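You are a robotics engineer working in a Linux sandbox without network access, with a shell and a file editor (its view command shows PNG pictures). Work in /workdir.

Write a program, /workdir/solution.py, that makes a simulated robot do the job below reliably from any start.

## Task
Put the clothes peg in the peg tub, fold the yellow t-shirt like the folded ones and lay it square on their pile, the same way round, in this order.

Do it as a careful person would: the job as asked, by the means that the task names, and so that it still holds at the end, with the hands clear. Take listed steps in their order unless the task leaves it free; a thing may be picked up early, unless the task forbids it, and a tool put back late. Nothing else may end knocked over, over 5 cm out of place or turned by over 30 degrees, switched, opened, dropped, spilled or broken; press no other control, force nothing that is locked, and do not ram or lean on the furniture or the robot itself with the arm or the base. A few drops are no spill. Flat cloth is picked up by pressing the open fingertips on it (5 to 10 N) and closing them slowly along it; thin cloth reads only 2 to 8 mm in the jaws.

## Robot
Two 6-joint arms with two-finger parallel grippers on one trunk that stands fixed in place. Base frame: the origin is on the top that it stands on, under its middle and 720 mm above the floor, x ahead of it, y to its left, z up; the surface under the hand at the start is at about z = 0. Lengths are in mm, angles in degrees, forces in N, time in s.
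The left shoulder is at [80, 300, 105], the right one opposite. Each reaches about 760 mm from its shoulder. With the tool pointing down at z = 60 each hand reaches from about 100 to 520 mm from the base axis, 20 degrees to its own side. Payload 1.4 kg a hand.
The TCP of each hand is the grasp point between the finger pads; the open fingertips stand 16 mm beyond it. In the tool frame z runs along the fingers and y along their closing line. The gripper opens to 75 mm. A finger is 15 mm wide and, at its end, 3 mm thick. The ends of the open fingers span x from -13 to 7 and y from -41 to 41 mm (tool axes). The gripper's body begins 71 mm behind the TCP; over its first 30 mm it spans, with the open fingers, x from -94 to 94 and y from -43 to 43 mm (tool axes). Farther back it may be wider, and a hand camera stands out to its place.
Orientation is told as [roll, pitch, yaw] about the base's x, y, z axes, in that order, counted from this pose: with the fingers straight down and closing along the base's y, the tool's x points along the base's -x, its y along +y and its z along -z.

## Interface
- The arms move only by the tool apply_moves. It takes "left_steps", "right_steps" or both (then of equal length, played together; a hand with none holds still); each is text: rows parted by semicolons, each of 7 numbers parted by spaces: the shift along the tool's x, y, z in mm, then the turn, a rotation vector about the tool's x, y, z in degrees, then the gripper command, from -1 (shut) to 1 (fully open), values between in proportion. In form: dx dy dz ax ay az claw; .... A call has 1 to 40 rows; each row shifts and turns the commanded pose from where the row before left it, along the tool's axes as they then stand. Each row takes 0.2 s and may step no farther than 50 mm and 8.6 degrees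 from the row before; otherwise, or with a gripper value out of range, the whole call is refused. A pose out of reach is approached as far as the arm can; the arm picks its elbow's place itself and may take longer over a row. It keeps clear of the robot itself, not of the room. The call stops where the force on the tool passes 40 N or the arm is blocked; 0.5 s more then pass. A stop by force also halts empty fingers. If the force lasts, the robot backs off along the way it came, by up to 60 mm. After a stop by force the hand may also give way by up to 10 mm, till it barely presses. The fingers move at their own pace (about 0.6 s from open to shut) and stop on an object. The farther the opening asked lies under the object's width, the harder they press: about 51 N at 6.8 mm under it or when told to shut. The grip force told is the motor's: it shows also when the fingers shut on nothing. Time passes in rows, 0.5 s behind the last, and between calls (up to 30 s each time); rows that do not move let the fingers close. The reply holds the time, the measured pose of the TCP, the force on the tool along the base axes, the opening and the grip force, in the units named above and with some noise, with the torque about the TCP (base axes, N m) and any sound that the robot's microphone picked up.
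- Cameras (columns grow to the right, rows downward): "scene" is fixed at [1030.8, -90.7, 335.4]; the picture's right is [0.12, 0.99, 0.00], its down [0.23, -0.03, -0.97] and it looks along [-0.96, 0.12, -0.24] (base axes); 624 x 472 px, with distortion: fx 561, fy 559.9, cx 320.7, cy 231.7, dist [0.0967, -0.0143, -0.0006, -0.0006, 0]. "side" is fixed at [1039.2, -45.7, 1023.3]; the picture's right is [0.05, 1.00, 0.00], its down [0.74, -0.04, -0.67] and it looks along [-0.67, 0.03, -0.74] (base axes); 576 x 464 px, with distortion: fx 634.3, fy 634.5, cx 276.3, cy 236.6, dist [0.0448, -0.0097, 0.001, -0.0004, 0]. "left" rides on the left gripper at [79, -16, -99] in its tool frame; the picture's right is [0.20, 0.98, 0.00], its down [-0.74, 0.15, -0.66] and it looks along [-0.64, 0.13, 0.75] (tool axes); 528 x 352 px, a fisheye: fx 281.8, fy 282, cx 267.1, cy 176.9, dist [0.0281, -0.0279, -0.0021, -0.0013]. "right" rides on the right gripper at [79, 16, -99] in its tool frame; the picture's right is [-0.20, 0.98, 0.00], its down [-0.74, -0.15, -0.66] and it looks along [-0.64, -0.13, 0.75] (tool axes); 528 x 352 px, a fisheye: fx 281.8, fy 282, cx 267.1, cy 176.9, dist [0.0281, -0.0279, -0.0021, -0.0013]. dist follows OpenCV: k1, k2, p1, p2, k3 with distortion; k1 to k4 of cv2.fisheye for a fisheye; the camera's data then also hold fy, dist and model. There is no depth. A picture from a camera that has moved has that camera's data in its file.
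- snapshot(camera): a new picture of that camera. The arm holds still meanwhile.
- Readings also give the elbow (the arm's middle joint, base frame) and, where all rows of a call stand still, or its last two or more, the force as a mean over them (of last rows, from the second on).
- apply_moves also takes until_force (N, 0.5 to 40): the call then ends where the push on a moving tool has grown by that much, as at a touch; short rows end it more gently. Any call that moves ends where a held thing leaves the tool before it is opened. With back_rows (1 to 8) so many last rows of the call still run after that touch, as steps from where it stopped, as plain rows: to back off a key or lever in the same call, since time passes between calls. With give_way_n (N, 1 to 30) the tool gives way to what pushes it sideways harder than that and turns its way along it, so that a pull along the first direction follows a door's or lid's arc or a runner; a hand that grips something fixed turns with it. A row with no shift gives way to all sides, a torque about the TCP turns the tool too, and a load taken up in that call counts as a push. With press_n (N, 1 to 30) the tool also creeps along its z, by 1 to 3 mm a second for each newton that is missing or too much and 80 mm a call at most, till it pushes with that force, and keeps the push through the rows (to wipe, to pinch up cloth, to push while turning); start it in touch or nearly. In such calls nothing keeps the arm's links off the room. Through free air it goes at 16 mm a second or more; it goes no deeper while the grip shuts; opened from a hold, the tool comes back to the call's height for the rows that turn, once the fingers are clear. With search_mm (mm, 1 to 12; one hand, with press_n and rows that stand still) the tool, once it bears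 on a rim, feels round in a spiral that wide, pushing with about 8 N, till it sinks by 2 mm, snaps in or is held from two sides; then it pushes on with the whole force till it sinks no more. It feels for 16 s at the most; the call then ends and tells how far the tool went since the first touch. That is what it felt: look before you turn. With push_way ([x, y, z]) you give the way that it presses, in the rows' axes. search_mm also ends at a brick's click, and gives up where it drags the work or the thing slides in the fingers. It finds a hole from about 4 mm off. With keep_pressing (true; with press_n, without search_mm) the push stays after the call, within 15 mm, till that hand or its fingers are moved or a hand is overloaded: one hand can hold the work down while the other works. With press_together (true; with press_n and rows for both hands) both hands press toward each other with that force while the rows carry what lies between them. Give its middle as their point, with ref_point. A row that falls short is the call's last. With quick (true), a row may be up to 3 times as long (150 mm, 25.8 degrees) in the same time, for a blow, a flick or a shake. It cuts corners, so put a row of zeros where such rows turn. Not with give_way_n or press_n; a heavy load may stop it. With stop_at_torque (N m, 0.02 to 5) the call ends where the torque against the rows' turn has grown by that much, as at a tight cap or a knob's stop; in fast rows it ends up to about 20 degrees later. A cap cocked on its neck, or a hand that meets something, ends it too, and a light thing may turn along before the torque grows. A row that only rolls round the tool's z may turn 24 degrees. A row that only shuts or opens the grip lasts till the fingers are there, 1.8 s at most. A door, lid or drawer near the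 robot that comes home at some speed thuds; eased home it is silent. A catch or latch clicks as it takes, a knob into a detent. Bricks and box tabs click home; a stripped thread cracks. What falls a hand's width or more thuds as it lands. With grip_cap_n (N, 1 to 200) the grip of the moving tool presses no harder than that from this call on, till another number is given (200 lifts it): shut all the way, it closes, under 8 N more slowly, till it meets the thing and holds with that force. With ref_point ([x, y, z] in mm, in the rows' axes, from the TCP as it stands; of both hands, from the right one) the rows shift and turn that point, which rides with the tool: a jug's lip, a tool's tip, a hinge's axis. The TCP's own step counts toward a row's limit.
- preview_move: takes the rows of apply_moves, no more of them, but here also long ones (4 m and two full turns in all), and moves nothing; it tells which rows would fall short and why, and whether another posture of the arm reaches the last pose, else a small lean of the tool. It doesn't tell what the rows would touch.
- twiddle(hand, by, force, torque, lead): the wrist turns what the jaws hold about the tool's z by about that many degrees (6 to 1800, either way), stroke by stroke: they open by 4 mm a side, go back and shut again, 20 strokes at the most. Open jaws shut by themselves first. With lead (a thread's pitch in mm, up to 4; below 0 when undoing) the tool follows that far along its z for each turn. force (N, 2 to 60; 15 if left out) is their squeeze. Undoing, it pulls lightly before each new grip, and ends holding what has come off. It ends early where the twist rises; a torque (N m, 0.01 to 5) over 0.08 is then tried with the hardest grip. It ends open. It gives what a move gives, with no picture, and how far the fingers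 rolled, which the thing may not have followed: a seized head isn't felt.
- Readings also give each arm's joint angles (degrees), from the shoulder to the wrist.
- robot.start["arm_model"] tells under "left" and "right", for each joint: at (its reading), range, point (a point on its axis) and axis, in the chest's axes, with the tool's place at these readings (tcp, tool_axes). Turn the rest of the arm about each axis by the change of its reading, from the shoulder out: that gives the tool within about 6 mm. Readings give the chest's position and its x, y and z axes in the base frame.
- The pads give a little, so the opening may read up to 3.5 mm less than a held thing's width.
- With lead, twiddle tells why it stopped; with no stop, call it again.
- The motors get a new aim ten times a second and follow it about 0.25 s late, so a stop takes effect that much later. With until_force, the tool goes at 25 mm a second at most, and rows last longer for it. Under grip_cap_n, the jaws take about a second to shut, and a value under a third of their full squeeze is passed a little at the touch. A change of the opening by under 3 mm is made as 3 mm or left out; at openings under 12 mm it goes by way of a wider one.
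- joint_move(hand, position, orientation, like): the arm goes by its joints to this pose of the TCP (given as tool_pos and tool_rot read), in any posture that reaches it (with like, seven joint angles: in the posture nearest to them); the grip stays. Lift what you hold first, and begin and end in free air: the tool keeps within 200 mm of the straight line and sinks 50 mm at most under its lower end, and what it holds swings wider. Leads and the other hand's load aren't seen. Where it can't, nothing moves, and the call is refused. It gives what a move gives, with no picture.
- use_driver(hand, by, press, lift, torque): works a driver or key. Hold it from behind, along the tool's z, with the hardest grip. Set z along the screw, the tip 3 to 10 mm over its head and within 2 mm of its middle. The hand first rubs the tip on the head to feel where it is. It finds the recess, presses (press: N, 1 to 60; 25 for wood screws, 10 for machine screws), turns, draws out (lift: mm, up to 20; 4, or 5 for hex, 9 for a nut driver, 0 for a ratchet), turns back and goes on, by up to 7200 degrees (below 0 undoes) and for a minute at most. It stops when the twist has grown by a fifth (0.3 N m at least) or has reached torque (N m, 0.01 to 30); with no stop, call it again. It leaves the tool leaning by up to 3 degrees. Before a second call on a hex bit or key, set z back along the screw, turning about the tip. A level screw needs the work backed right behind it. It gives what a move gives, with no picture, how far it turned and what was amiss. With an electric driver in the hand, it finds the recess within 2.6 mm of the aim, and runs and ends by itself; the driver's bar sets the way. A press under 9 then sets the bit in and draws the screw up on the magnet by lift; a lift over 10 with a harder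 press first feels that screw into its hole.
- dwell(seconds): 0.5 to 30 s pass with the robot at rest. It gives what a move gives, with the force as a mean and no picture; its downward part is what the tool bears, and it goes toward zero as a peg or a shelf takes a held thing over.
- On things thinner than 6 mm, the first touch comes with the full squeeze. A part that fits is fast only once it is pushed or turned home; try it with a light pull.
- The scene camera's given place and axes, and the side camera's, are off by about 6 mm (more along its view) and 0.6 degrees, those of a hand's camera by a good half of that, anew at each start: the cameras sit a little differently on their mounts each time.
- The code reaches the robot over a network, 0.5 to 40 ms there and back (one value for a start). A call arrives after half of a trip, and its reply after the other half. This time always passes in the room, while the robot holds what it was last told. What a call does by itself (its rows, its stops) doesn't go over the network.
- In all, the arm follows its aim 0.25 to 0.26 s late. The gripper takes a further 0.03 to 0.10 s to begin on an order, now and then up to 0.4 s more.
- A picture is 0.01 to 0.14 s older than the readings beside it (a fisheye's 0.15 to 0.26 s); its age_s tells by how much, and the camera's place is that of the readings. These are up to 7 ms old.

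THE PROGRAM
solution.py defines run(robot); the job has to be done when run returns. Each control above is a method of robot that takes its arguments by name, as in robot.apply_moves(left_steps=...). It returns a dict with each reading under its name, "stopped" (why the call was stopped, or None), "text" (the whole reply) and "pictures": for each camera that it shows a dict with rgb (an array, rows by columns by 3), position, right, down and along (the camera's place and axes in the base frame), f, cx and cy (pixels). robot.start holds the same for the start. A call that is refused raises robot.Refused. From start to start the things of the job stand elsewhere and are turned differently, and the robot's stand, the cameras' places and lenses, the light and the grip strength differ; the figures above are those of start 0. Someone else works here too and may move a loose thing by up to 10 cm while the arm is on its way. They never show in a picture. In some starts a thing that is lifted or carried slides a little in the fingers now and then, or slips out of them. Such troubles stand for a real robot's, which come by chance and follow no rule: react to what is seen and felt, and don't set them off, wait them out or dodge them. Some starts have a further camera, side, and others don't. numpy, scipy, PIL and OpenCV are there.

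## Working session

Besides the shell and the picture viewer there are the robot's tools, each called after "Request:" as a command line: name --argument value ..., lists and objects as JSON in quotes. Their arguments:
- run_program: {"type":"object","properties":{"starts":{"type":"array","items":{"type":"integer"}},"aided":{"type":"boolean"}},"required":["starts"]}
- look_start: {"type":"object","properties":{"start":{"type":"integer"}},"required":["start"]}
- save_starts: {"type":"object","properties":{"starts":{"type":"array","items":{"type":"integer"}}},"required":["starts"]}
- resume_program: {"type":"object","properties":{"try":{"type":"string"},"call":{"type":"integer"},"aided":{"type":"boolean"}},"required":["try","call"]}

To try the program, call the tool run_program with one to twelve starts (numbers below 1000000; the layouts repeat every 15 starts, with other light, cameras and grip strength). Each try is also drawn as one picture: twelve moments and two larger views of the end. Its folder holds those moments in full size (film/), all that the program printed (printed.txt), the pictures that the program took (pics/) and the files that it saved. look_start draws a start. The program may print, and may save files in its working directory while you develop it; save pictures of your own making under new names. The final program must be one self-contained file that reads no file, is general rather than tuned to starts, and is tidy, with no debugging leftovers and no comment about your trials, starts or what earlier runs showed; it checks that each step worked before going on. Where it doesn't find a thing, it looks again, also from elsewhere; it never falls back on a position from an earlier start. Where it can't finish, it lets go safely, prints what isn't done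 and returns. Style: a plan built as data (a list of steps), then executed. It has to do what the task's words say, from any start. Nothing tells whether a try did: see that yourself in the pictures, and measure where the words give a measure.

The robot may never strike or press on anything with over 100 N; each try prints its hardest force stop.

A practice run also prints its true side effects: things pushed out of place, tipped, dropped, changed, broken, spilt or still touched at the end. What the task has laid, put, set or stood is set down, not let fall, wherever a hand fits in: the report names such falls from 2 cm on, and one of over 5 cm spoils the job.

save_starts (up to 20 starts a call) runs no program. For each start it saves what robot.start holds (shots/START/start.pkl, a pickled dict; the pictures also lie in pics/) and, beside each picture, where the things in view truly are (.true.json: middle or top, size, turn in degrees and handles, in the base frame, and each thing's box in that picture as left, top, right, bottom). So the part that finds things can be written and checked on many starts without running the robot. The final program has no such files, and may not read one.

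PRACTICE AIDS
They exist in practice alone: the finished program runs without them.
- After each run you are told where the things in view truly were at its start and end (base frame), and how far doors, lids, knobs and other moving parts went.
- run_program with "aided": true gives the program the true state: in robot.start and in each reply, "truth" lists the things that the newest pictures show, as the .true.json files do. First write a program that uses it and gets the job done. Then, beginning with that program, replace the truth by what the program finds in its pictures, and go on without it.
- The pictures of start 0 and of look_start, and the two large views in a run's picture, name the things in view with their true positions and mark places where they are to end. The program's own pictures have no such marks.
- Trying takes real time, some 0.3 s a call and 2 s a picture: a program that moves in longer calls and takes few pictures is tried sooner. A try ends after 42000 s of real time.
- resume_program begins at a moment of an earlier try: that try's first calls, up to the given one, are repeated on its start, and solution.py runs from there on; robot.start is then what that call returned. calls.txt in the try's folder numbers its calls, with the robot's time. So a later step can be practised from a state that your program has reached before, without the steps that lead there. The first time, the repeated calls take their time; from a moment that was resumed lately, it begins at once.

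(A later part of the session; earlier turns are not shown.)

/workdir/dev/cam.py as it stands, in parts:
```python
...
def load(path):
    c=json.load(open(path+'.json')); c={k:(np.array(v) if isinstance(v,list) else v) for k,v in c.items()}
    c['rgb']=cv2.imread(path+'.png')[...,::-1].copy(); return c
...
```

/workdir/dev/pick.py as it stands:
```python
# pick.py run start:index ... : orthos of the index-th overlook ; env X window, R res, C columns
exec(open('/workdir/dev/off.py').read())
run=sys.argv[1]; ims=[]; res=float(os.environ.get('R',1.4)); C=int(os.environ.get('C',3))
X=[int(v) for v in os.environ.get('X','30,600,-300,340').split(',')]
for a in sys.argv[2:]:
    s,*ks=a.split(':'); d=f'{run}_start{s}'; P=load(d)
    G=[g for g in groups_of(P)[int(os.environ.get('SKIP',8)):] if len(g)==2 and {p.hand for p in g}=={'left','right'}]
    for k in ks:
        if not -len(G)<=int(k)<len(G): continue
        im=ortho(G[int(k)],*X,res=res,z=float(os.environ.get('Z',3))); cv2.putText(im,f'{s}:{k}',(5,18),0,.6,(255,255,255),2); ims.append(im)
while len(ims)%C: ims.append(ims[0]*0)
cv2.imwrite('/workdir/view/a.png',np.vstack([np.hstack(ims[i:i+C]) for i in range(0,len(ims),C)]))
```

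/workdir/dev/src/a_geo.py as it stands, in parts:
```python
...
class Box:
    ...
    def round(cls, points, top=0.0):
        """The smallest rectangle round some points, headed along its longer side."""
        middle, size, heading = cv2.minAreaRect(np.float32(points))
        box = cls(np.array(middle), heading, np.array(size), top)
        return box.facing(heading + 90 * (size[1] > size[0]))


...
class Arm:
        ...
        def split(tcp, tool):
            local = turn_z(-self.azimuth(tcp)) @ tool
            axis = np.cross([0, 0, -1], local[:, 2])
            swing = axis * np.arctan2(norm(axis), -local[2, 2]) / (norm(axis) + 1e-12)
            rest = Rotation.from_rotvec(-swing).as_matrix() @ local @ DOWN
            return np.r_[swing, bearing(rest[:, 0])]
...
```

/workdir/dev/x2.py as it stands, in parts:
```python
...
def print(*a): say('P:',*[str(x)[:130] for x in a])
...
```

Request:
run_program --starts '[196,202,205,209,201,203,204,217,220,199,195,206]' --aided true

```text
start 196: the program ran to its end; ended at 724 s after 559 calls; force stops 0; side effects: none; picture: runs/075_start196/film.png
truly, at the start (base frame, mm): clothes peg middle [396.0, -100.0, 9.0], turned 107.0 degrees; tub top [283.0, -115.0, 4.0], turned -83.0 degrees; yellow t-shirt middle [275.0, 207.0, 26.0], its own corners (two of the hem, then the upper outer ends) [[329.0, 232.0, 6.0], [304.0, 184.0, 2.0], [264.0, 240.0, 1.0], [281.0, 61.0, 7.0]], the middle of its top edge [236.0, 167.0, 2.0], 20% lying open; peg tub middle [283.0, -115.0, 25.0], turned -83.0 degrees; folded yellow t-shirt middle [253.0, 509.0, 31.0], turned 116.0 degrees; folded yellow t-shirt middle [256.0, 515.0, 52.0], turned 115.0 degrees; folded yellow t-shirt middle [255.0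, 517.0, 10.0], turned 113.0 degrees; chute plate middle [425.0, -585.0, 35.0], turned 90.0 degrees; coin plate middle [365.0, -585.0, 38.0], turned 90.0 degrees; price sign middle [313.0, -585.0, 48.0], turned 90.0 degrees; parts block middle [333.0, -585.0, 24.0], turned 90.0 degrees; centre rod middle [260.0, -585.0, 70.0], turned 90.0 degrees; coin box middle [342.0, -711.0, 51.0], turned 105.0 degrees
truly, at the end (base frame, mm): clothes peg middle [290.0, -121.0, 14.0], turned 2.0 degrees; tub top [285.0, -117.0, 6.0], turned -83.0 degrees; yellow t-shirt middle [229.0, 43.0, 18.0], its own corners (two of the hem, then the upper outer ends) [[354.0, -44.0, 11.0], [243.0, 139.0, 1.0], [259.0, 268.0, 20.0], [230.0, -185.0, 6.0]], the middle of its top edge [258.0, 67.0, 13.0], 27% lying open; peg tub middle [285.0, -118.0, 27.0], turned -83.0 degrees; folded yellow t-shirt middle [256.0, 515.0, 52.0], turned 115.0 degrees; folded yellow t-shirt middle [253.0, 509.0, 31.0], turned 116.0 degrees

start 202: the program ran to its end; ended at 338 s after 251 calls; force stops 0; side effects: none; picture: runs/075_start202/film.png
truly, at the start (base frame, mm): clothes peg middle [348.0, -465.0, 9.0], turned -73.0 degrees; tub top [266.0, -316.0, 4.0], turned 75.0 degrees; yellow t-shirt middle [206.0, -28.0, 26.0], its own corners (two of the hem, then the upper outer ends) [[264.0, -13.0, 6.0], [231.0, -56.0, 2.0], [201.0, 6.0, 1.0], [188.0, -173.0, 7.0]], the middle of its top edge [161.0, -61.0, 2.0], 20% lying open; folded yellow t-shirt middle [285.0, 341.0, 52.0], turned 65.0 degrees; folded yellow t-shirt middle [280.0, 337.0, 31.0], turned 66.0 degrees; folded yellow t-shirt middle [287.0, 339.0, 10.0], turned 64.0 degrees; centre rod middle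 [260.0, -785.0, 70.0], turned 90.0 degrees; dosing wheel middle [163.0, -785.0, 21.0], turned 90.0 degrees; parts block middle [333.0, -785.0, 24.0], turned 90.0 degrees; chute plate middle [425.0, -785.0, 35.0], turned 90.0 degrees; domed lid middle [198.0, -915.0, 24.0], turned 90.0 degrees; peg tub middle [266.0, -316.0, 25.0], turned 75.0 degrees; coin box middle [342.0, -911.0, 51.0], turned 105.0 degrees
truly, at the end (base frame, mm): clothes peg middle [264.0, -314.0, 13.0], turned -20.0 degrees; tub top [270.0, -315.0, 4.0], turned 75.0 degrees; yellow t-shirt middle [301.0, 306.0, 77.0], its own corners (two of the hem, then the upper outer ends) [[197.0, 300.0, 73.0], [289.0, 368.0, 83.0], [274.0, 285.0, 87.0], [279.0, 300.0, 79.0]], the middle of its top edge [177.0, 356.0, 64.0], 29% lying open; folded yellow t-shirt middle [292.0, 321.0, 52.0], turned 67.0 degrees; folded yellow t-shirt middle [290.0, 327.0, 31.0], turned 68.0 degrees; folded yellow t-shirt middle [296.0, 327.0, 10.0], turned 66.0 degrees; peg tub middle [270.0, -315.0, 25.0], turned 75.0 degrees
truly, parts that move: window handle turns from 0 (shut) to 90 (open) degrees: 0 at the start, 0 to 0 on the way, 0 at the end

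start 205: the program ran to its end; ended at 755 s after 597 calls; force stops 0; side effects: none; picture: runs/075_start205/film.png
truly, at the start (base frame, mm): clothes peg middle [374.0, -14.0, 9.0], turned 114.0 degrees; tub top [228.0, -201.0, 4.0], turned 34.0 degrees; yellow t-shirt middle [216.0, 217.0, 26.0], its own corners (two of the hem, then the upper outer ends) [[264.0, 251.0, 6.0], [249.0, 200.0, 2.0], [199.0, 247.0, 1.0], [250.0, 75.0, 7.0]], the middle of its top edge [185.0, 170.0, 2.0], 20% lying open; peg tub middle [228.0, -201.0, 25.0], turned 34.0 degrees; chute plate middle [375.0, -535.0, 35.0], turned 90.0 degrees; coin plate middle [315.0, -535.0, 38.0], turned 90.0 degrees; parts block middle [283.0, -535.0, 24.0], turned 90.0 degrees; price sign middle [263.0, -535.0, 48.0], turned 90.0 degrees; centre rod middle [210.0, -535.0, 70.0], turned 90.0 degrees; dosing wheel middle [113.0, -535.0, 21.0], turned 90.0 degrees; coin box middle [292.0, -661.0, 51.0], turned 105.0 degrees; folded yellow t-shirt middle [173.0, 626.0, 31.0], turned 88.0 degrees; folded yellow t-shirt middle [177.0, 630.0, 52.0], turned 87.0 degrees; folded yellow t-shirt middle [179.0, 634.0, 10.0], turned 86.0 degrees
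truly, at the end (base frame, mm): clothes peg middle [223.0, -198.0, 15.0], turned 35.0 degrees; tub top [222.0, -200.0, 7.0], turned 34.0 degrees; yellow t-shirt middle [242.0, 63.0, 16.0], its own corners (two of the hem, then the upper outer ends) [[150.0, -167.0, 12.0], [179.0, -72.0, 12.0], [239.0, 201.0, 1.0], [274.0, 99.0, 1.0]], the middle of its top edge [246.0, 253.0, 22.0], 30% lying open; peg tub middle [223.0, -201.0, 28.0], turned 34.0 degrees

start 209: the program ran to its end; ended at 878 s after 650 calls; force stops 0; side effects: st pile was pushed out of place; picture: runs/075_start209/film.png
truly, at the start (base frame, mm): clothes peg middle [390.0, -262.0, 9.0], turned -143.0 degrees; tub top [250.0, -352.0, 4.0], turned -83.0 degrees; yellow t-shirt middle [203.0, -73.0, 26.0], its own corners (two of the hem, then the upper outer ends) [[261.0, -60.0, 6.0], [227.0, -102.0, 2.0], [199.0, -39.0, 1.0], [180.0, -218.0, 7.0]], the middle of its top edge [157.0, -105.0, 2.0], 20% lying open; folded yellow t-shirt middle [323.0, 239.0, 52.0], turned 94.0 degrees; folded yellow t-shirt middle [316.0, 229.0, 31.0], turned 96.0 degrees; folded yellow t-shirt middle [320.0, 238.0, 10.0], turned 93.0 degrees; peg tub middle [250.0, -352.0, 25.0], turned -83.0 degrees
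truly, at the end (base frame, mm): clothes peg middle [246.0, -349.0, 13.0], turned -172.0 degrees; tub top [247.0, -352.0, 4.0], turned -83.0 degrees; yellow t-shirt middle [272.0, -12.0, 14.0], its own corners (two of the hem, then the upper outer ends) [[204.0, -34.0, 8.0], [211.0, 43.0, 5.0], [269.0, -80.0, 39.0], [225.0, -41.0, 8.0]], the middle of its top edge [186.0, 32.0, 44.0], 27% lying open; folded yellow t-shirt middle [322.0, 395.0, 52.0], turned 84.0 degrees; folded yellow t-shirt middle [322.0, 395.0, 31.0], turned 87.0 degrees; folded yellow t-shirt middle [326.0, 396.0, 10.0], turned 85.0 degrees; peg tub middle [247.0, -352.0, 25.0], turned -83.0 degrees

start 201: the program ran to its end; ended at 288 s after 211 calls; force stops 0; side effects: none; picture: runs/075_start201/film.png
truly, at the start (base frame, mm): clothes peg middle [397.0, -127.0, 9.0], turned 177.0 degrees; tub top [140.0, -86.0, 4.0], turned 65.0 degrees; yellow t-shirt middle [302.0, 233.0, 26.0], its own corners (two of the hem, then the upper outer ends) [[361.0, 239.0, 6.0], [322.0, 202.0, 2.0], [302.0, 268.0, 1.0], [260.0, 93.0, 7.0]], the middle of its top edge [252.0, 208.0, 2.0], 20% lying open; price sign middle [363.0, -535.0, 48.0], turned 90.0 degrees; coin plate middle [415.0, -535.0, 38.0], turned 90.0 degrees; folded yellow t-shirt middle [315.0, 529.0, 52.0], turned 81.0 degrees; folded yellow t-shirt middle [311.0, 531.0, 31.0], turned 82.0 degrees; parts block middle [383.0, -535.0, 24.0], turned 90.0 degrees; centre rod middle [310.0, -535.0, 70.0], turned 90.0 degrees; chute plate middle [475.0, -535.0, 35.0], turned 90.0 degrees; folded yellow t-shirt middle [317.0, 538.0, 10.0], turned 80.0 degrees; dosing wheel middle [213.0, -535.0, 21.0], turned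 90.0 degrees; peg tub middle [140.0, -86.0, 25.0], turned 65.0 degrees; coin box middle [392.0, -661.0, 51.0], turned 105.0 degrees; domed lid middle [248.0, -665.0, 24.0], turned 90.0 degrees
truly, at the end (base frame, mm): clothes peg middle [145.0, -97.0, 13.0], turned -118.0 degrees; tub top [145.0, -88.0, 4.0], turned 65.0 degrees; yellow t-shirt middle [350.0, 504.0, 77.0], its own corners (two of the hem, then the upper outer ends) [[247.0, 478.0, 70.0], [289.0, 552.0, 71.0], [342.0, 515.0, 91.0], [342.0, 508.0, 79.0]], the middle of its top edge [237.0, 521.0, 66.0], 26% lying open; folded yellow t-shirt middle [327.0, 510.0, 52.0], turned 75.0 degrees; folded yellow t-shirt middle [326.0, 519.0, 31.0], turned 76.0 degrees; folded yellow t-shirt middle [332.0, 518.0, 10.0], turned 74.0 degrees; centre rod middle [310.0, -535.0, 70.0], turned 90.0 degrees; price sign middle [363.0, -535.0, 48.0], turned 90.0 degrees; dosing wheel middle [213.0, -535.0, 21.0], turned 90.0 degrees; coin plate middle [415.0, -535.0, 38.0], turned 90.0 degrees; parts block middle [383.0, -535.0, 24.0], turned 90.0 degrees; chute plate middle [475.0, -535.0, 35.0], turned 90.0 degrees; domed lid middle [248.0, -665.0, 24.0], turned 90.0 degrees; coin box middle [392.0, -661.0, 51.0], turned 105.0 degrees
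truly, parts that move: window handle turns from 0 (shut) to 90 (open) degrees: 0 at the start, 0 to 0 on the way, 0 at the end

start 203: the program ran to its end; ended at 316 s after 236 calls; force stops 1, the hardest at 40 N; side effects: none; picture: runs/075_start203/film.png
truly, at the start (base frame, mm): clothes peg middle [486.0, -260.0, 9.0], turned 110.0 degrees; tub top [327.0, -165.0, 4.0], turned 27.0 degrees; yellow t-shirt middle [279.0, 263.0, 26.0], its own corners (two of the hem, then the upper outer ends) [[337.0, 276.0, 6.0], [303.0, 234.0, 2.0], [275.0, 297.0, 1.0], [254.0, 119.0, 7.0]], the middle of its top edge [232.0, 232.0, 2.0], 21% lying open; peg tub middle [327.0, -165.0, 25.0], turned 27.0 degrees; price sign middle [363.0, -535.0, 48.0], turned 90.0 degrees; coin plate middle [415.0, -535.0, 38.0], turned 90.0 degrees; parts block middle [383.0, -535.0, 24.0], turned 90.0 degrees; chute plate middle [475.0, -535.0, 35.0], turned 90.0 degrees; centre rod middle [310.0, -535.0, 70.0], turned 90.0 degrees; folded yellow t-shirt middle [264.0, 559.0, 52.0], turned 65.0 degrees; folded yellow t-shirt middle [259.0, 555.0, 31.0], turned 67.0 degrees; folded yellow t-shirt middle [266.0, 557.0, 10.0], turned 64.0 degrees; dosing wheel middle [213.0, -535.0, 21.0], turned 90.0 degrees; coin box middle [392.0, -661.0, 51.0], turned 105.0 degrees; domed lid middle [248.0, -665.0, 24.0], turned 90.0 degrees
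truly, at the end (base frame, mm): clothes peg middle [328.0, -156.0, 13.0], turned -153.0 degrees; tub top [323.0, -162.0, 4.0], turned 26.0 degrees; yellow t-shirt middle [277.0, 553.0, 76.0], its own corners (two of the hem, then the upper outer ends) [[183.0, 567.0, 68.0], [210.0, 632.0, 68.0], [308.0, 555.0, 67.0], [275.0, 545.0, 95.0]], the middle of its top edge [161.0, 579.0, 66.0], 28% lying open; folded yellow t-shirt middle [269.0, 556.0, 52.0], turned 73.0 degrees; folded yellow t-shirt middle [267.0, 563.0, 31.0], turned 76.0 degrees; centre rod middle [310.0, -535.0, 70.0], turned 90.0 degrees; folded yellow t-shirt middle [272.0, 561.0, 10.0], turned 73.0 degrees; price sign middle [363.0, -535.0, 48.0], turned 90.0 degrees; dosing wheel middle [213.0, -535.0, 21.0], turned 90.0 degrees; coin plate middle [415.0, -535.0, 38.0], turned 90.0 degrees; parts block middle [383.0, -535.0, 24.0], turned 90.0 degrees; chute plate middle [475.0, -535.0, 35.0], turned 90.0 degrees; coin box middle [392.0, -661.0, 51.0], turned 105.0 degrees; domed lid middle [248.0, -665.0, 24.0], turned 90.0 degrees
truly, parts that move: window handle turns from 0 (shut) to 90 (open) degrees: 0 at the start, 0 to 0 on the way, 0 at the end

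start 204: the program ran to its end; ended at 824 s after 612 calls; force stops 0; side effects: none; picture: runs/075_start204/film.png
truly, at the start (base frame, mm): clothes peg middle [426.0, -77.0, 9.0], turned 175.0 degrees; tub top [290.0, -122.0, 4.0], turned 69.0 degrees; yellow t-shirt middle [203.0, 168.0, 26.0], its own corners (two of the hem, then the upper outer ends) [[249.0, 207.0, 6.0], [238.0, 154.0, 2.0], [184.0, 197.0, 1.0], [248.0, 29.0, 7.0]], the middle of its top edge [176.0, 120.0, 2.0], 20% lying open; peg tub middle [290.0, -122.0, 25.0], turned 69.0 degrees; price sign middle [363.0, -535.0, 48.0], turned 90.0 degrees; coin plate middle [415.0, -535.0, 38.0], turned 90.0 degrees; parts block middle [383.0, -535.0, 24.0], turned 90.0 degrees; chute plate middle [475.0, -535.0, 35.0], turned 90.0 degrees; centre rod middle [310.0, -535.0, 70.0], turned 90.0 degrees; dosing wheel middle [213.0, -535.0, 21.0], turned 90.0 degrees; folded yellow t-shirt middle [295.0, 644.0, 31.0], turned 75.0 degrees; folded yellow t-shirt middle [301.0, 643.0, 52.0], turned 73.0 degrees; folded yellow t-shirt middle [302.0, 647.0, 10.0], turned 72.0 degrees; coin box middle [392.0, -661.0, 51.0], turned 105.0 degrees; domed lid middle [248.0, -665.0, 24.0], turned 90.0 degrees
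truly, at the end (base frame, mm): clothes peg middle [296.0, -129.0, 14.0], turned -113.0 degrees; tub top [292.0, -120.0, 6.0], turned 68.0 degrees; yellow t-shirt middle [254.0, 64.0, 10.0], its own corners (two of the hem, then the upper outer ends) [[272.0, -7.0, 2.0], [222.0, -197.0, 15.0], [439.0, -52.0, 1.0], [266.0, 308.0, 17.0]], the middle of its top edge [324.0, 208.0, 2.0], 49% lying open; peg tub middle [293.0, -120.0, 27.0], turned 68.0 degrees; centre rod middle [310.0, -535.0, 70.0], turned 90.0 degrees; price sign middle [363.0, -535.0, 48.0], turned 90.0 degrees; coin plate middle [415.0, -535.0, 38.0], turned 90.0 degrees

start 217: the program ran to its end; ended at 673 s after 500 calls; force stops 0; side effects: none; picture: runs/075_start217/film.png
truly, at the start (base frame, mm): clothes peg middle [348.0, -465.0, 9.0], turned -73.0 degrees; tub top [266.0, -316.0, 4.0], turned 75.0 degrees; yellow t-shirt middle [206.0, -28.0, 26.0], its own corners (two of the hem, then the upper outer ends) [[264.0, -13.0, 6.0], [231.0, -56.0, 2.0], [201.0, 6.0, 1.0], [188.0, -173.0, 7.0]], the middle of its top edge [161.0, -61.0, 2.0], 20% lying open; folded yellow t-shirt middle [285.0, 341.0, 52.0], turned 65.0 degrees; folded yellow t-shirt middle [280.0, 337.0, 31.0], turned 66.0 degrees; folded yellow t-shirt middle [287.0, 339.0, 10.0], turned 64.0 degrees; centre rod middle [260.0, -785.0, 70.0], turned 90.0 degrees; dosing wheel middle [163.0, -785.0, 21.0], turned 90.0 degrees; price sign middle [313.0, -785.0, 48.0], turned 90.0 degrees; parts block middle [333.0, -785.0, 24.0], turned 90.0 degrees; coin plate middle [365.0, -785.0, 38.0], turned 90.0 degrees; chute plate middle [425.0, -785.0, 35.0], turned 90.0 degrees; domed lid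 middle [198.0, -915.0, 24.0], turned 90.0 degrees; peg tub middle [266.0, -316.0, 25.0], turned 75.0 degrees; coin box middle [342.0, -911.0, 51.0], turned 105.0 degrees
truly, at the end (base frame, mm): clothes peg middle [268.0, -310.0, 13.0], turned -16.0 degrees; tub top [264.0, -310.0, 4.0], turned 74.0 degrees; yellow t-shirt middle [294.0, 318.0, 78.0], its own corners (two of the hem, then the upper outer ends) [[192.0, 307.0, 72.0], [235.0, 391.0, 66.0], [277.0, 311.0, 79.0], [318.0, 300.0, 67.0]], the middle of its top edge [178.0, 364.0, 64.0], 27% lying open; folded yellow t-shirt middle [288.0, 328.0, 52.0], turned 71.0 degrees; folded yellow t-shirt middle [290.0, 339.0, 31.0], turned 73.0 degrees; folded yellow t-shirt middle [295.0, 339.0, 10.0], turned 71.0 degrees; peg tub middle [264.0, -310.0, 25.0], turned 74.0 degrees
truly, parts that move: window handle turns from 0 (shut) to 90 (open) degrees: 0 at the start, 0 to 0 on the way, 0 at the end

start 220: the program ran to its end; ended at 897 s after 675 calls; force stops 0; side effects: none; picture: runs/075_start220/film.png
truly, at the start (base frame, mm): clothes peg middle [374.0, -14.0, 9.0], turned 114.0 degrees; tub top [228.0, -201.0, 4.0], turned 34.0 degrees; yellow t-shirt middle [216.0, 217.0, 26.0], its own corners (two of the hem, then the upper outer ends) [[264.0, 251.0, 6.0], [249.0, 200.0, 2.0], [199.0, 247.0, 1.0], [250.0, 75.0, 7.0]], the middle of its top edge [185.0, 170.0, 2.0], 20% lying open; peg tub middle [228.0, -201.0, 25.0], turned 34.0 degrees; chute plate middle [375.0, -535.0, 35.0], turned 90.0 degrees; coin plate middle [315.0, -535.0, 38.0], turned 90.0 degrees; parts block middle [283.0, -535.0, 24.0], turned 90.0 degrees; price sign middle [263.0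, -535.0, 48.0], turned 90.0 degrees; centre rod middle [210.0, -535.0, 70.0], turned 90.0 degrees; dosing wheel middle [113.0, -535.0, 21.0], turned 90.0 degrees; coin box middle [292.0, -661.0, 51.0], turned 105.0 degrees; folded yellow t-shirt middle [173.0, 626.0, 31.0], turned 88.0 degrees; folded yellow t-shirt middle [177.0, 630.0, 52.0], turned 87.0 degrees; folded yellow t-shirt middle [179.0, 634.0, 10.0], turned 86.0 degrees
truly, at the end (base frame, mm): clothes peg middle [214.0, -199.0, 16.0], turned 30.0 degrees; tub top [221.0, -197.0, 8.0], turned 33.0 degrees; yellow t-shirt middle [227.0, 43.0, 14.0], its own corners (two of the hem, then the upper outer ends) [[295.0, -31.0, 2.0], [142.0, -166.0, 2.0], [245.0, -54.0, 4.0], [297.0, 283.0, 7.0]], the middle of its top edge [183.0, 175.0, 2.0], 35% lying open; folded yellow t-shirt middle [159.0, 644.0, 52.0], turned 73.0 degrees; folded yellow t-shirt middle [159.0, 650.0, 31.0], turned 77.0 degrees; folded yellow t-shirt middle [166.0, 659.0, 10.0], turned 77.0 degrees; centre rod middle [210.0, -535.0, 70.0], turned 90.0 degrees; price sign middle [263.0, -535.0, 48.0], turned 90.0 degrees; coin plate middle [315.0, -535.0, 38.0], turned 90.0 degrees; chute plate middle [375.0, -535.0, 35.0], turned 90.0 degrees; parts block middle [283.0, -535.0, 24.0], turned 90.0 degrees; coin box middle [292.0, -661.0, 51.0], turned 105.0 degrees; dosing wheel middle [113.0, -535.0, 21.0], turned 90.0 degrees; domed lid middle [148.0, -665.0, 24.0], turned 90.0 degrees

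start 199: the program ran to its end; ended at 334 s after 244 calls; force stops 1, the hardest at 40 N; side effects: none; picture: runs/075_start199/film.png
truly, at the start (base frame, mm): clothes peg middle [330.0, -42.0, 9.0], turned 71.0 degrees; tub top [459.0, -180.0, 4.0], turned 176.0 degrees; yellow t-shirt middle [303.0, 218.0, 26.0], its own corners (two of the hem, then the upper outer ends) [[353.0, 251.0, 6.0], [335.0, 200.0, 2.0], [287.0, 249.0, 1.0], [331.0, 75.0, 7.0]], the middle of its top edge [270.0, 173.0, 2.0], 20% lying open; peg tub middle [459.0, -180.0, 25.0], turned 176.0 degrees; price sign middle [363.0, -535.0, 48.0], turned 90.0 degrees; coin plate middle [415.0, -535.0, 38.0], turned 90.0 degrees; parts block middle [383.0, -535.0, 24.0], turned 90.0 degrees; chute plate middle [475.0, -535.0, 35.0], turned 90.0 degrees; centre rod middle [310.0, -535.0, 70.0], turned 90.0 degrees; dosing wheel middle [213.0, -535.0, 21.0], turned 90.0 degrees; folded yellow t-shirt middle [244.0, 624.0, 52.0], turned 60.0 degrees; folded yellow t-shirt middle [238.0, 619.0, 31.0], turned 61.0 degrees; coin box middle [392.0, -661.0, 51.0], turned 105.0 degrees; folded yellow t-shirt middle [246.0, 622.0, 10.0], turned 58.0 degrees; domed lid middle [248.0, -665.0, 24.0], turned 90.0 degrees
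truly, at the end (base frame, mm): clothes peg middle [460.0, -179.0, 13.0], turned -7.0 degrees; tub top [458.0, -179.0, 4.0], turned 176.0 degrees; yellow t-shirt middle [250.0, 630.0, 76.0], its own corners (two of the hem, then the upper outer ends) [[185.0, 617.0, 70.0], [211.0, 682.0, 70.0], [209.0, 611.0, 77.0], [260.0, 651.0, 79.0]], the middle of its top edge [136.0, 680.0, 64.0], 28% lying open; folded yellow t-shirt middle [241.0, 629.0, 52.0], turned 68.0 degrees; folded yellow t-shirt middle [241.0, 635.0, 31.0], turned 68.0 degrees; folded yellow t-shirt middle [245.0, 631.0, 10.0], turned 67.0 degrees; centre rod middle [310.0, -535.0, 70.0], turned 90.0 degrees; price sign middle [363.0, -535.0, 48.0], turned 90.0 degrees; dosing wheel middle [213.0, -535.0, 21.0], turned 90.0 degrees; coin plate middle [415.0, -535.0, 38.0], turned 90.0 degrees; parts block middle [383.0, -535.0, 24.0], turned 90.0 degrees; chute plate middle [475.0, -535.0, 35.0], turned 90.0 degrees; domed lid middle [248.0, -665.0, 24.0], turned 90.0 degrees; coin box middle [392.0, -661.0, 51.0], turned 105.0 degrees
truly, parts that move: window handle turns from 0 (shut) to 90 (open) degrees: 0 at the start, 0 to 0 on the way, 0 at the end

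start 195: the program ran to its end; ended at 652 s after 479 calls; force stops 1, the hardest at 40 N; side effects: none; picture: runs/075_start195/film.png
truly, at the start (base frame, mm): clothes peg middle [438.0, -93.0, 9.0], turned 17.0 degrees; tub top [285.0, -222.0, 4.0], turned 76.0 degrees; yellow t-shirt middle [300.0, 235.0, 26.0], its own corners (two of the hem, then the upper outer ends) [[351.0, 266.0, 6.0], [332.0, 216.0, 2.0], [285.0, 267.0, 1.0], [324.0, 91.0, 7.0]], the middle of its top edge [266.0, 191.0, 2.0], 21% lying open; peg tub middle [285.0, -222.0, 25.0], turned 76.0 degrees; price sign middle [363.0, -535.0, 48.0], turned 90.0 degrees; coin plate middle [415.0, -535.0, 38.0], turned 90.0 degrees; parts block middle [383.0, -535.0, 24.0], turned 90.0 degrees; centre rod middle [310.0, -535.0, 70.0], turned 90.0 degrees; chute plate middle [475.0, -535.0, 35.0], turned 90.0 degrees; dosing wheel middle [213.0, -535.0, 21.0], turned 90.0 degrees; folded yellow t-shirt middle [216.0, 572.0, 31.0], turned 102.0 degrees; folded yellow t-shirt middle [222.0, 584.0, 52.0], turned 101.0 degrees; folded yellow t-shirt middle [220.0, 579.0, 10.0], turned 99.0 degrees; coin box middle [392.0, -661.0, 51.0], turned 105.0 degrees; domed lid middle [248.0, -665.0, 24.0], turned 90.0 degrees
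truly, at the end (base frame, mm): clothes peg middle [281.0, -215.0, 13.0], turned -14.0 degrees; tub top [280.0, -218.0, 4.0], turned 75.0 degrees; yellow t-shirt middle [249.0, 577.0, 74.0], its own corners (two of the hem, then the upper outer ends) [[171.0, 508.0, 68.0], [159.0, 599.0, 67.0], [241.0, 547.0, 68.0], [260.0, 543.0, 91.0]], the middle of its top edge [131.0, 552.0, 69.0], 30% lying open; folded yellow t-shirt middle [235.0, 574.0, 52.0], turned 100.0 degrees; folded yellow t-shirt middle [231.0, 569.0, 31.0], turned 101.0 degrees; folded yellow t-shirt middle [234.0, 572.0, 10.0], turned 101.0 degrees; centre rod middle [310.0, -535.0, 70.0], turned 90.0 degrees; price sign middle [363.0, -535.0, 48.0], turned 90.0 degrees; dosing wheel middle [213.0, -535.0, 21.0], turned 90.0 degrees; coin plate middle [415.0, -535.0, 38.0], turned 90.0 degrees; parts block middle [383.0, -535.0, 24.0], turned 90.0 degrees; chute plate middle [475.0, -535.0, 35.0], turned 90.0 degrees; domed lid middle [248.0, -665.0, 24.0], turned 90.0 degrees; coin box middle [392.0, -661.0, 51.0], turned 105.0 degrees
truly, parts that move: window handle turns from 0 (shut) to 90 (open) degrees: 0 at the start, 0 to 0 on the way, 0 at the end

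start 206: the program ran to its end; ended at 446 s after 325 calls; force stops 0; side effects: none; picture: runs/075_start206/film.png
truly, at the start (base frame, mm): clothes peg middle [265.0, -49.0, 9.0], turned -107.0 degrees; tub top [407.0, -221.0, 4.0], turned 109.0 degrees; yellow t-shirt middle [321.0, 227.0, 26.0], its own corners (two of the hem, then the upper outer ends) [[363.0, 269.0, 6.0], [356.0, 216.0, 2.0], [299.0, 254.0, 1.0], [378.0, 92.0, 7.0]], the middle of its top edge [298.0, 176.0, 2.0], 20% lying open; peg tub middle [407.0, -221.0, 25.0], turned 109.0 degrees; folded yellow t-shirt middle [290.0, 500.0, 52.0], turned 95.0 degrees; folded yellow t-shirt middle [283.0, 489.0, 31.0], turned 96.0 degrees; price sign middle [363.0, -535.0, 48.0], turned 90.0 degrees; coin plate middle [415.0, -535.0, 38.0], turned 90.0 degrees; folded yellow t-shirt middle [288.0, 498.0, 10.0], turned 94.0 degrees; parts block middle [383.0, -535.0, 24.0], turned 90.0 degrees; chute plate middle [475.0, -535.0, 35.0], turned 90.0 degrees; centre rod middle [310.0, -535.0, 70.0], turned 90.0 degrees; dosing wheel middle [213.0, -535.0, 21.0], turned 90.0 degrees; coin box middle [392.0, -661.0, 51.0], turned 105.0 degrees; domed lid middle [248.0, -665.0, 24.0], turned 90.0 degrees
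truly, at the end (base frame, mm): clothes peg middle [417.0, -219.0, 13.0], turned -160.0 degrees; tub top [411.0, -220.0, 4.0], turned 109.0 degrees; yellow t-shirt middle [315.0, 501.0, 75.0], its own corners (two of the hem, then the upper outer ends) [[226.0, 441.0, 68.0], [231.0, 535.0, 68.0], [309.0, 526.0, 69.0], [337.0, 503.0, 69.0]], the middle of its top edge [192.0, 503.0, 66.0], 29% lying open; folded yellow t-shirt middle [303.0, 498.0, 52.0], turned 89.0 degrees; folded yellow t-shirt middle [299.0, 494.0, 31.0], turned 89.0 degrees; folded yellow t-shirt middle [304.0, 501.0, 10.0], turned 87.0 degrees; centre rod middle [310.0, -535.0, 70.0], turned 90.0 degrees; price sign middle [363.0, -535.0, 48.0], turned 90.0 degrees; dosing wheel middle [213.0, -535.0, 21.0], turned 90.0 degrees; coin plate middle [415.0, -535.0, 38.0], turned 90.0 degrees; parts block middle [383.0, -535.0, 24.0], turned 90.0 degrees; domed lid middle [248.0, -665.0, 24.0], turned 90.0 degrees; chute plate middle [475.0, -535.0, 35.0], turned 90.0 degrees; coin box middle [392.0, -661.0, 51.0], turned 105.0 degrees
truly, parts that move: window handle turns from 0 (shut) to 90 (open) degrees: 0 at the start, 0 to 0 on the way, 0 at the end
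```

```bash
cd /workdir; python3 dev/sum2.py 075 | cut -c1-420
```

```text
195 L0 0:- s525 1:Efh s319 n(4.0,463,0.8) #fold 
     6:pack [223,241] out [-22,17] badge [18,-1] under 203 own [[-71,-59],[-41,56],[-16,6],[2,-40]] top 47.0 <the folded t-shirt isn't of the size of th> 7:-f s415 s508 8:Ef s450 s543 9:E s478 10:E s282 s523 11:Ef s364 s345 n(10.8,439,3.4) 12:H s508 13:Eh s321 n(1.8,483,1.6) #fold 
     18:pack [234,229] out [-17,5] badge [31,-1] under 231 own [[-79,-47],[-68,43],[-11,-25],[8,-51]] top 42.0 
     ONPILE rim [-120,-120] [123,120] out 13 rect [4,-1] 4 [228,224] badge [30,2] was [31,-1] |true neck [-105,-3] top 96.0 slab [0,0] 1
     !push_pil-force <a move was cut short (stopped in row 12 (l> scene [[-117,87],[-106,-108],[121,-103],[103,120]] neck [-106,-4] top 96.0  6327
196 L1 0:- s540 1:Eh s342 n(2.0,462,4.7) #fold 
     6:pack [209,214] out [-12,16] badge [-9,51] under 206 own [[-55,-24],[-58,40],[37,-51],[-95,-36]] top 50.0 <the folded t-shirt isn't of the size of th> 7:-f s350 s461 8:Eh s290 n(6.5,352,3.7) 9:H s549 10:Eh s323 n(1.8,463,4.7) #fold 
     16:pack [220,233] out [-19,24] badge [2,35] under 205 own [[-61,-45],[-63,47],[17,20],[-75,-64]] top 47.0 <something sticks out of the folded t-shirt> 17:-f s429 s437 18:Eh s306 n(-10.2,472,3.2) 19:H s438 s571 20:E s405 s410 21:E s583 22:Ef s489 23:E s593 24:E s504 25:E ENOUGH 8144
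199 L4 0:- s532 1:Efh s333 n(2.8,447,1.3) #fold 
     6:pack [223,221] out [-28,13] badge [14,8] under 183 own [[-49,-41],[-48,46],[-30,-29],[-11,25]] top 41.0 
     ONPILE rim [-128,-113] [116,115] out 15 rect [-2,3] 0 [226,214] badge [4,6] was [13,9] |true neck [-116,8] top 96.0 slab [1,2] 1
     !push_pil-force <a move was cut short (stopped in row 5 (le> scene [[-113,-83],[110,-101],[98,114],[-103,110]] neck [-116,8] top 96.0 [2 3088
201 L6 0:- s541 1:Efh s335 n(2.0,498,2.1) #fold 
     6:pack [233,197] out [-20,4] badge [36,2] under 234 own [[-78,-43],[-56,26],[7,-13],[-8,-9]] top 41.0 
     ONPILE rim [-112,-119] [130,107] out 17 rect [8,-4] 6 [230,201] badge [36,-2] was [36,2] |true neck [-90,-12] top 103.0 slab [-3,-3] 3
     scene [[-94,-91],[130,-85],[116,108],[-111,69]] neck [-90,-13] top 103.0 [3 2593
202 L7 0:- s547 1:Efh s323 n(1.8,468,4.3) #fold !fold_inw-reach <a move was cut short (out of reach).> n(2.8,472,19.7) 
     8:pack [243,213] out [-32,14] badge [5,-8] under 201 own [[-79,-48],[-29,47],[-7,-36],[-11,-18]] top 40.0 
     ONPILE rim [-130,-120] [127,112] out 16 rect [3,-9] -1 [239,213] badge [2,-20] was [6,-8] |true neck [-119,-13] top 103.0 slab [-2,0] 1
     scene [[-120,-100],[105,-114],[114,105],[-111,75]] neck [-120,-13] top 103. 3352
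203 L8 0:- s515 1:Efh s333 n(-5.8,491,2.9) #fold 
     6:pack [232,211] out [-18,7] badge [23,5] under 236 own [[-77,-17],[-82,59],[27,8],[-7,-32]] top 41.0 
     ONPILE rim [-126,-110] [116,105] out 10 rect [0,-1] 1 [226,209] badge [17,1] was [23,6] |true neck [-109,-8] top 101.0 slab [0,-3] 1
     !push_pil-force <a move was cut short (stopped in row 5 (le> scene [[-95,-98],[109,-101],[109,103],[-116,103]] neck [-110,-10] top 101.0 3021
204 L9 0:- s523 1:E s434 s579 2:E s427 s537 3:Eh s451 s484 4:E s517 5:E s524 6:E s516 7:E s517 8:E s507 9:Eh s393 s470 10:Ef s491 11:Efh s325 12:Hf s566 14:E s504 15:Eh s303 16:Hf s491 18:E s519 19:Efh s317 20:Hf s563 22:E s528 23:Eh s346 24:Hf s564 26:E ENOUGH 8358
205 L10 0:- s538 1:Efh s360 s359 s550 2:Efh s408 s425 s497 3:E s401 s527 4:Efh s349 5:Hf s509 7:Ef s503 8:E s328 s324 9:Hf <the right hand holds no cloth.> 10:Hf !nip-reach s361 s489 11:E s522 12:E s536 13:E s535 14:E s574 15:Eh s415 s432 s413 16:E s585 17:E s449 s527 18:E s435 s487 19:E ENOUGH 8285
206 L11 0:- s507 1:Efh s307 n(8.0,424,3.8) 2:H s471 3:Eh s310 !draw_on-reach n(-8.5,459,2.7) 4:H s448 s594 5:E s404 s550 6:Eh s338 !draw_on-reach n(3.8,484,2.3) #fold 
     11:pack [228,225] out [-12,7] badge [22,5] under 221 own [[-79,-44],[-71,43],[4,22],[25,13]] top 43.0 
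     ONPILE rim [-127,-122] [119,114] out 14 rect [1,-2] 3 [227,220] badge [18,1] was [21,5] |true neck [-111,3] top 103.0 slab [0,0] 2
     scene [[-106,95],[-105,-107],[114,-99],[105,115]] neck [-111,3] top 103.0 [ 5075
209 L14 0:- s554 1:Efh s319 n(2.2,468,4.8) #fold 
     6:pack [229,221] out [-14,17] badge [2,-15] under 201 own [[-55,-39],[-54,48],[-17,-3],[13,-7]] top 45.0 <something sticks out of the folded t-shirt> 7:-f <the right hand caught no cloth.> 8:-f s316 s494 9:E s471 10:Eh s327 n(2.0,469,3.7) #fold 
     15:pack [224,214] out [-16,5] badge [21,4] under 202 own [[-77,-29],[-73,43],[-28,-25],[15,-3]] top 43.0 
     ONPILE rim [-125,-111] [152,123] out 37 rect [13,4] 3 [249,220] badge [13,10] was [21,5] |true neck [-113,1] top 104.0 slab [0,1] 1
     <the t-shirt hangs over the pile's edge.> #take 17:-f <the right hand caught no cloth.> 18:-f <the right hand caught no cloth.> 19:-f s384 s586 20:Efh s471 s489 21:Eh s333 n(-5.5,465,4.3) 22:H s455 s572 23:E s514 24:Eh s340 n(-6.8,469,4.7) #fold 
     30:pack [213,220] out [-13,28] badge [-5,47] under 203 own [[-66,-30],[-65,48],[2,-71],[-45,-35]] top 45.0 <the folded t-shirt isn't of the size of th> 31:-f ENOUGH <the pile doesn't stand where it should.> <the pile doesn't stand where it should.> <the pile doesn't stand where it should.> scene [[-110,-509],[100,-513],[91,-299],[-125,-319]] neck [-97,-375] top 45 8436
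217 L7 0:- s514 1:Ef <the left hand caught no cloth.> 2:Ef s486 3:Ef s285 s372 4:E s342 s343 n(3.2,457,3.8) 5:H s465 6:Eh s297 n(-8.0,461,2.3) #fold 
     11:pack [231,229] out [-22,15] badge [49,-3] under 201 own [[-98,-59],[-76,56],[32,20],[0,-29]] top 43.0 <the folded t-shirt's front doesn't lie squ> 12:-f s426 s531 13:E s490 14:Eh s333 n(-9.2,468,5.1) 15:H s494 16:Eh s312 n(5.5,467,2.5) #fold 
     22:pack [218,209] out [-11,11] badge [19,2] under 214 own [[-86,-51],[-78,38],[-6,-9],[32,7]] top 50.0 
     ONPILE rim [-129,-121] [114,109] out 15 rect [-3,-10] 1 [224,215] badge [11,-10] was [19,2] |true neck [-114,-3] top 104.0 slab [-3,-4] 1
     scene [[-118,-94],[98,-116],[88,104],[-102,87]] neck [-116,-2] top 104.0 [2 6812
220 L10 0:- s575 1:E s531 2:Ef s492 3:Efh s322 #fold 
     9:pack [234,227] out [-24,10] badge [28,1] under 236 own [[-70,-48],[-90,44],[12,-9],[-45,-4]] top 51.0 
     ONPILE rim [-122,-135] [124,117] out 32 rect [4,-7] 6 [230,232] badge [35,0] was [29,1] |true neck [-95,6] top 96.0 slab [-4,1] 1
     <the t-shirt hangs over the pile's edge.> #take 11:-f <the t-shirt isn't to be seen.> 12:- <the right hand caught no cloth.> 13:- s514 14:E s526 15:E s549 16:E <the left hand caught no cloth.> 17:E <the left hand caught no cloth.> 18:E s531 19:E s566 20:E s518 21:Ef s542 22:Efh s501 s545 23:E s561 24:E ENOUGH !push_pil-force <a move was cut short (stopped in row 15 (l> <something is in the way of the left hand.>
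```

```bash
cd /workdir; R=3.0 C=6 X=0,580,-340,350 python3 dev/pick.py 075 204:0:1:2:3:4:5:6:8:9:10:11:12:14:15:16:18:19:20:22:23:24:26 217:1:3
```

```text
(no output)
```

View /workdir/view/a.png

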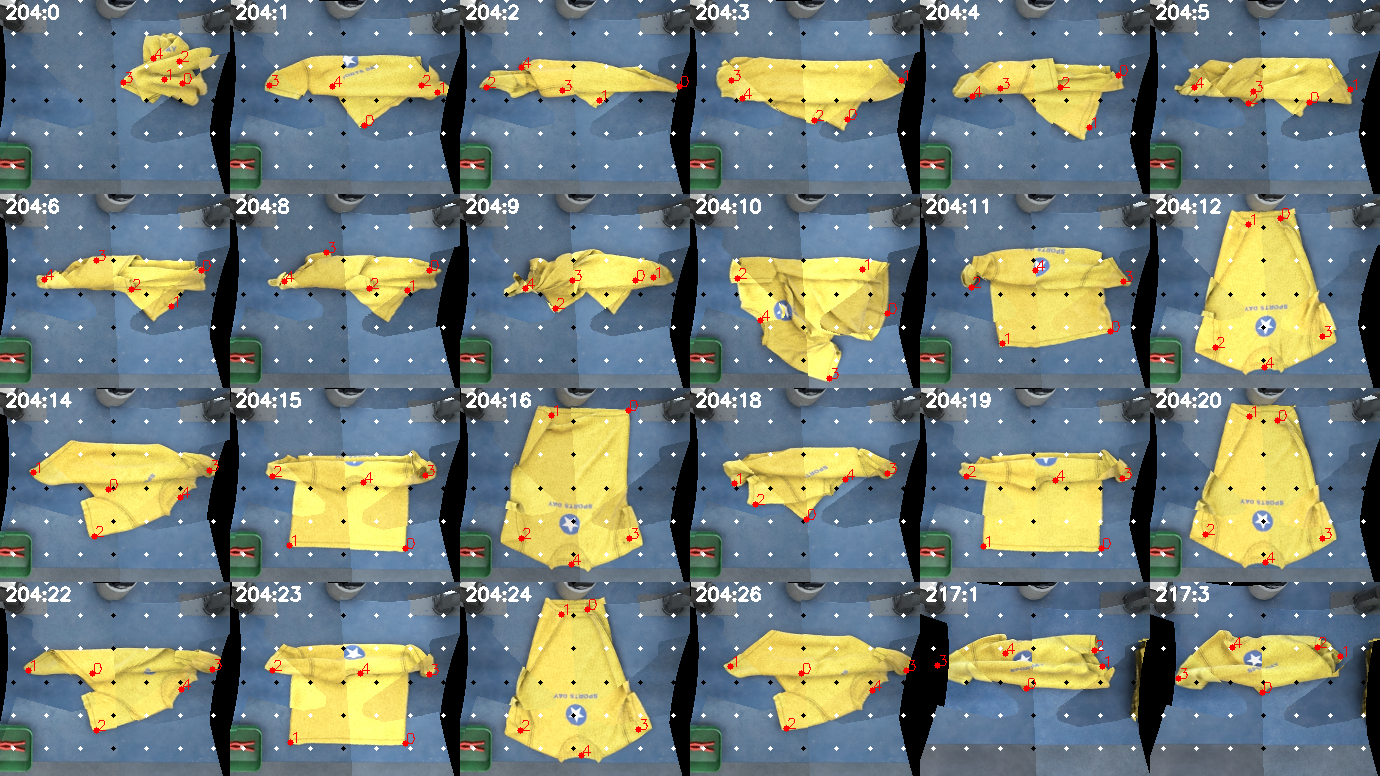

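```bash
cd /workdir; R=3.0 C=6 X=0,520,-340,350 python3 dev/pick.py 075 205:1:2:3:4:8:9:11:12:13:14:15:16 220:1:2:11:14:15:18 196:1:2:5:10:11:15; python3 - <<'EOF'
import pickle,glob,numpy as np
for f in sorted(glob.glob('/workdir/shots/*/start.pkl'),key=lambda f:int(f.split('/')[-2]))[:32]:
    s=pickle.load(open(f,'rb')); p=s['pictures']['scene']
    print(f.split('/')[-2],np.round(p['position']).astype(int).tolist(),np.round(p['along'],2).tolist(),round(p['f']),p['rgb'].shape[:2],'side' in s['pictures'],end=' | ')
EOF
```

```text
0 [1031, -91, 335] [-0.96, 0.12, -0.24] 561 (472, 624) True | 1 [947, -210, 421] [-0.92, 0.19, -0.35] 602 (472, 624) True | 2 [984, 78, 376] [-0.95, -0.1, -0.28] 533 (472, 624) True | 3 [1003, 19, 323] [-0.98, -0.03, -0.19] 525 (472, 624) True | 4 [920, -444, 451] [-0.77, 0.48, -0.42] 512 (472, 624) True | 5 [1321, 123, 446] [-0.96, -0.12, -0.24] 630 (472, 624) True | 6 [1286, 188, 501] [-0.94, -0.18, -0.31] 630 (472, 624) True | 7 [996, 222, 564] [-0.82, -0.41, -0.39] 630 (472, 624) True | 8 [1120, 71, 340] [-0.97, -0.12, -0.21] 574 (472, 624) True | 9 [990, 204, 350] [-0.93, -0.27, -0.24] 568 (472, 624) True | 10 [931, -153, 472] [-0.91, 0.11, -0.4] 613 (472, 624) True | 11 [1070, -140, 354] [-0.95, 0.17, -0.26] 605 (472, 624) True | 12 [978, 54, 442] [-0.92, -0.07, -0.37] 549 (472, 624) True | 13 [983, 74, 506] [-0.89, -0.13, -0.43] 630 (472, 624) True | 14 [1014, 241, 321] [-0.93, -0.32, -0.16] 579 (472, 624) True | 15 [998, -144, 434] [-0.91, 0.18, -0.37] 582 (472, 624) True | 16 [914, -260, 470] [-0.85, 0.33, -0.41] 579 (472, 624) True | 17 [1255, -314, 554] [-0.88, 0.3, -0.37] 630 (472, 624) True | 18 [990, -142, 321] [-0.96, 0.19, -0.2] 538 (472, 624) True | 19 [1321, -294, 637] [-0.86, 0.26, -0.43] 630 (472, 624) True | 
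```

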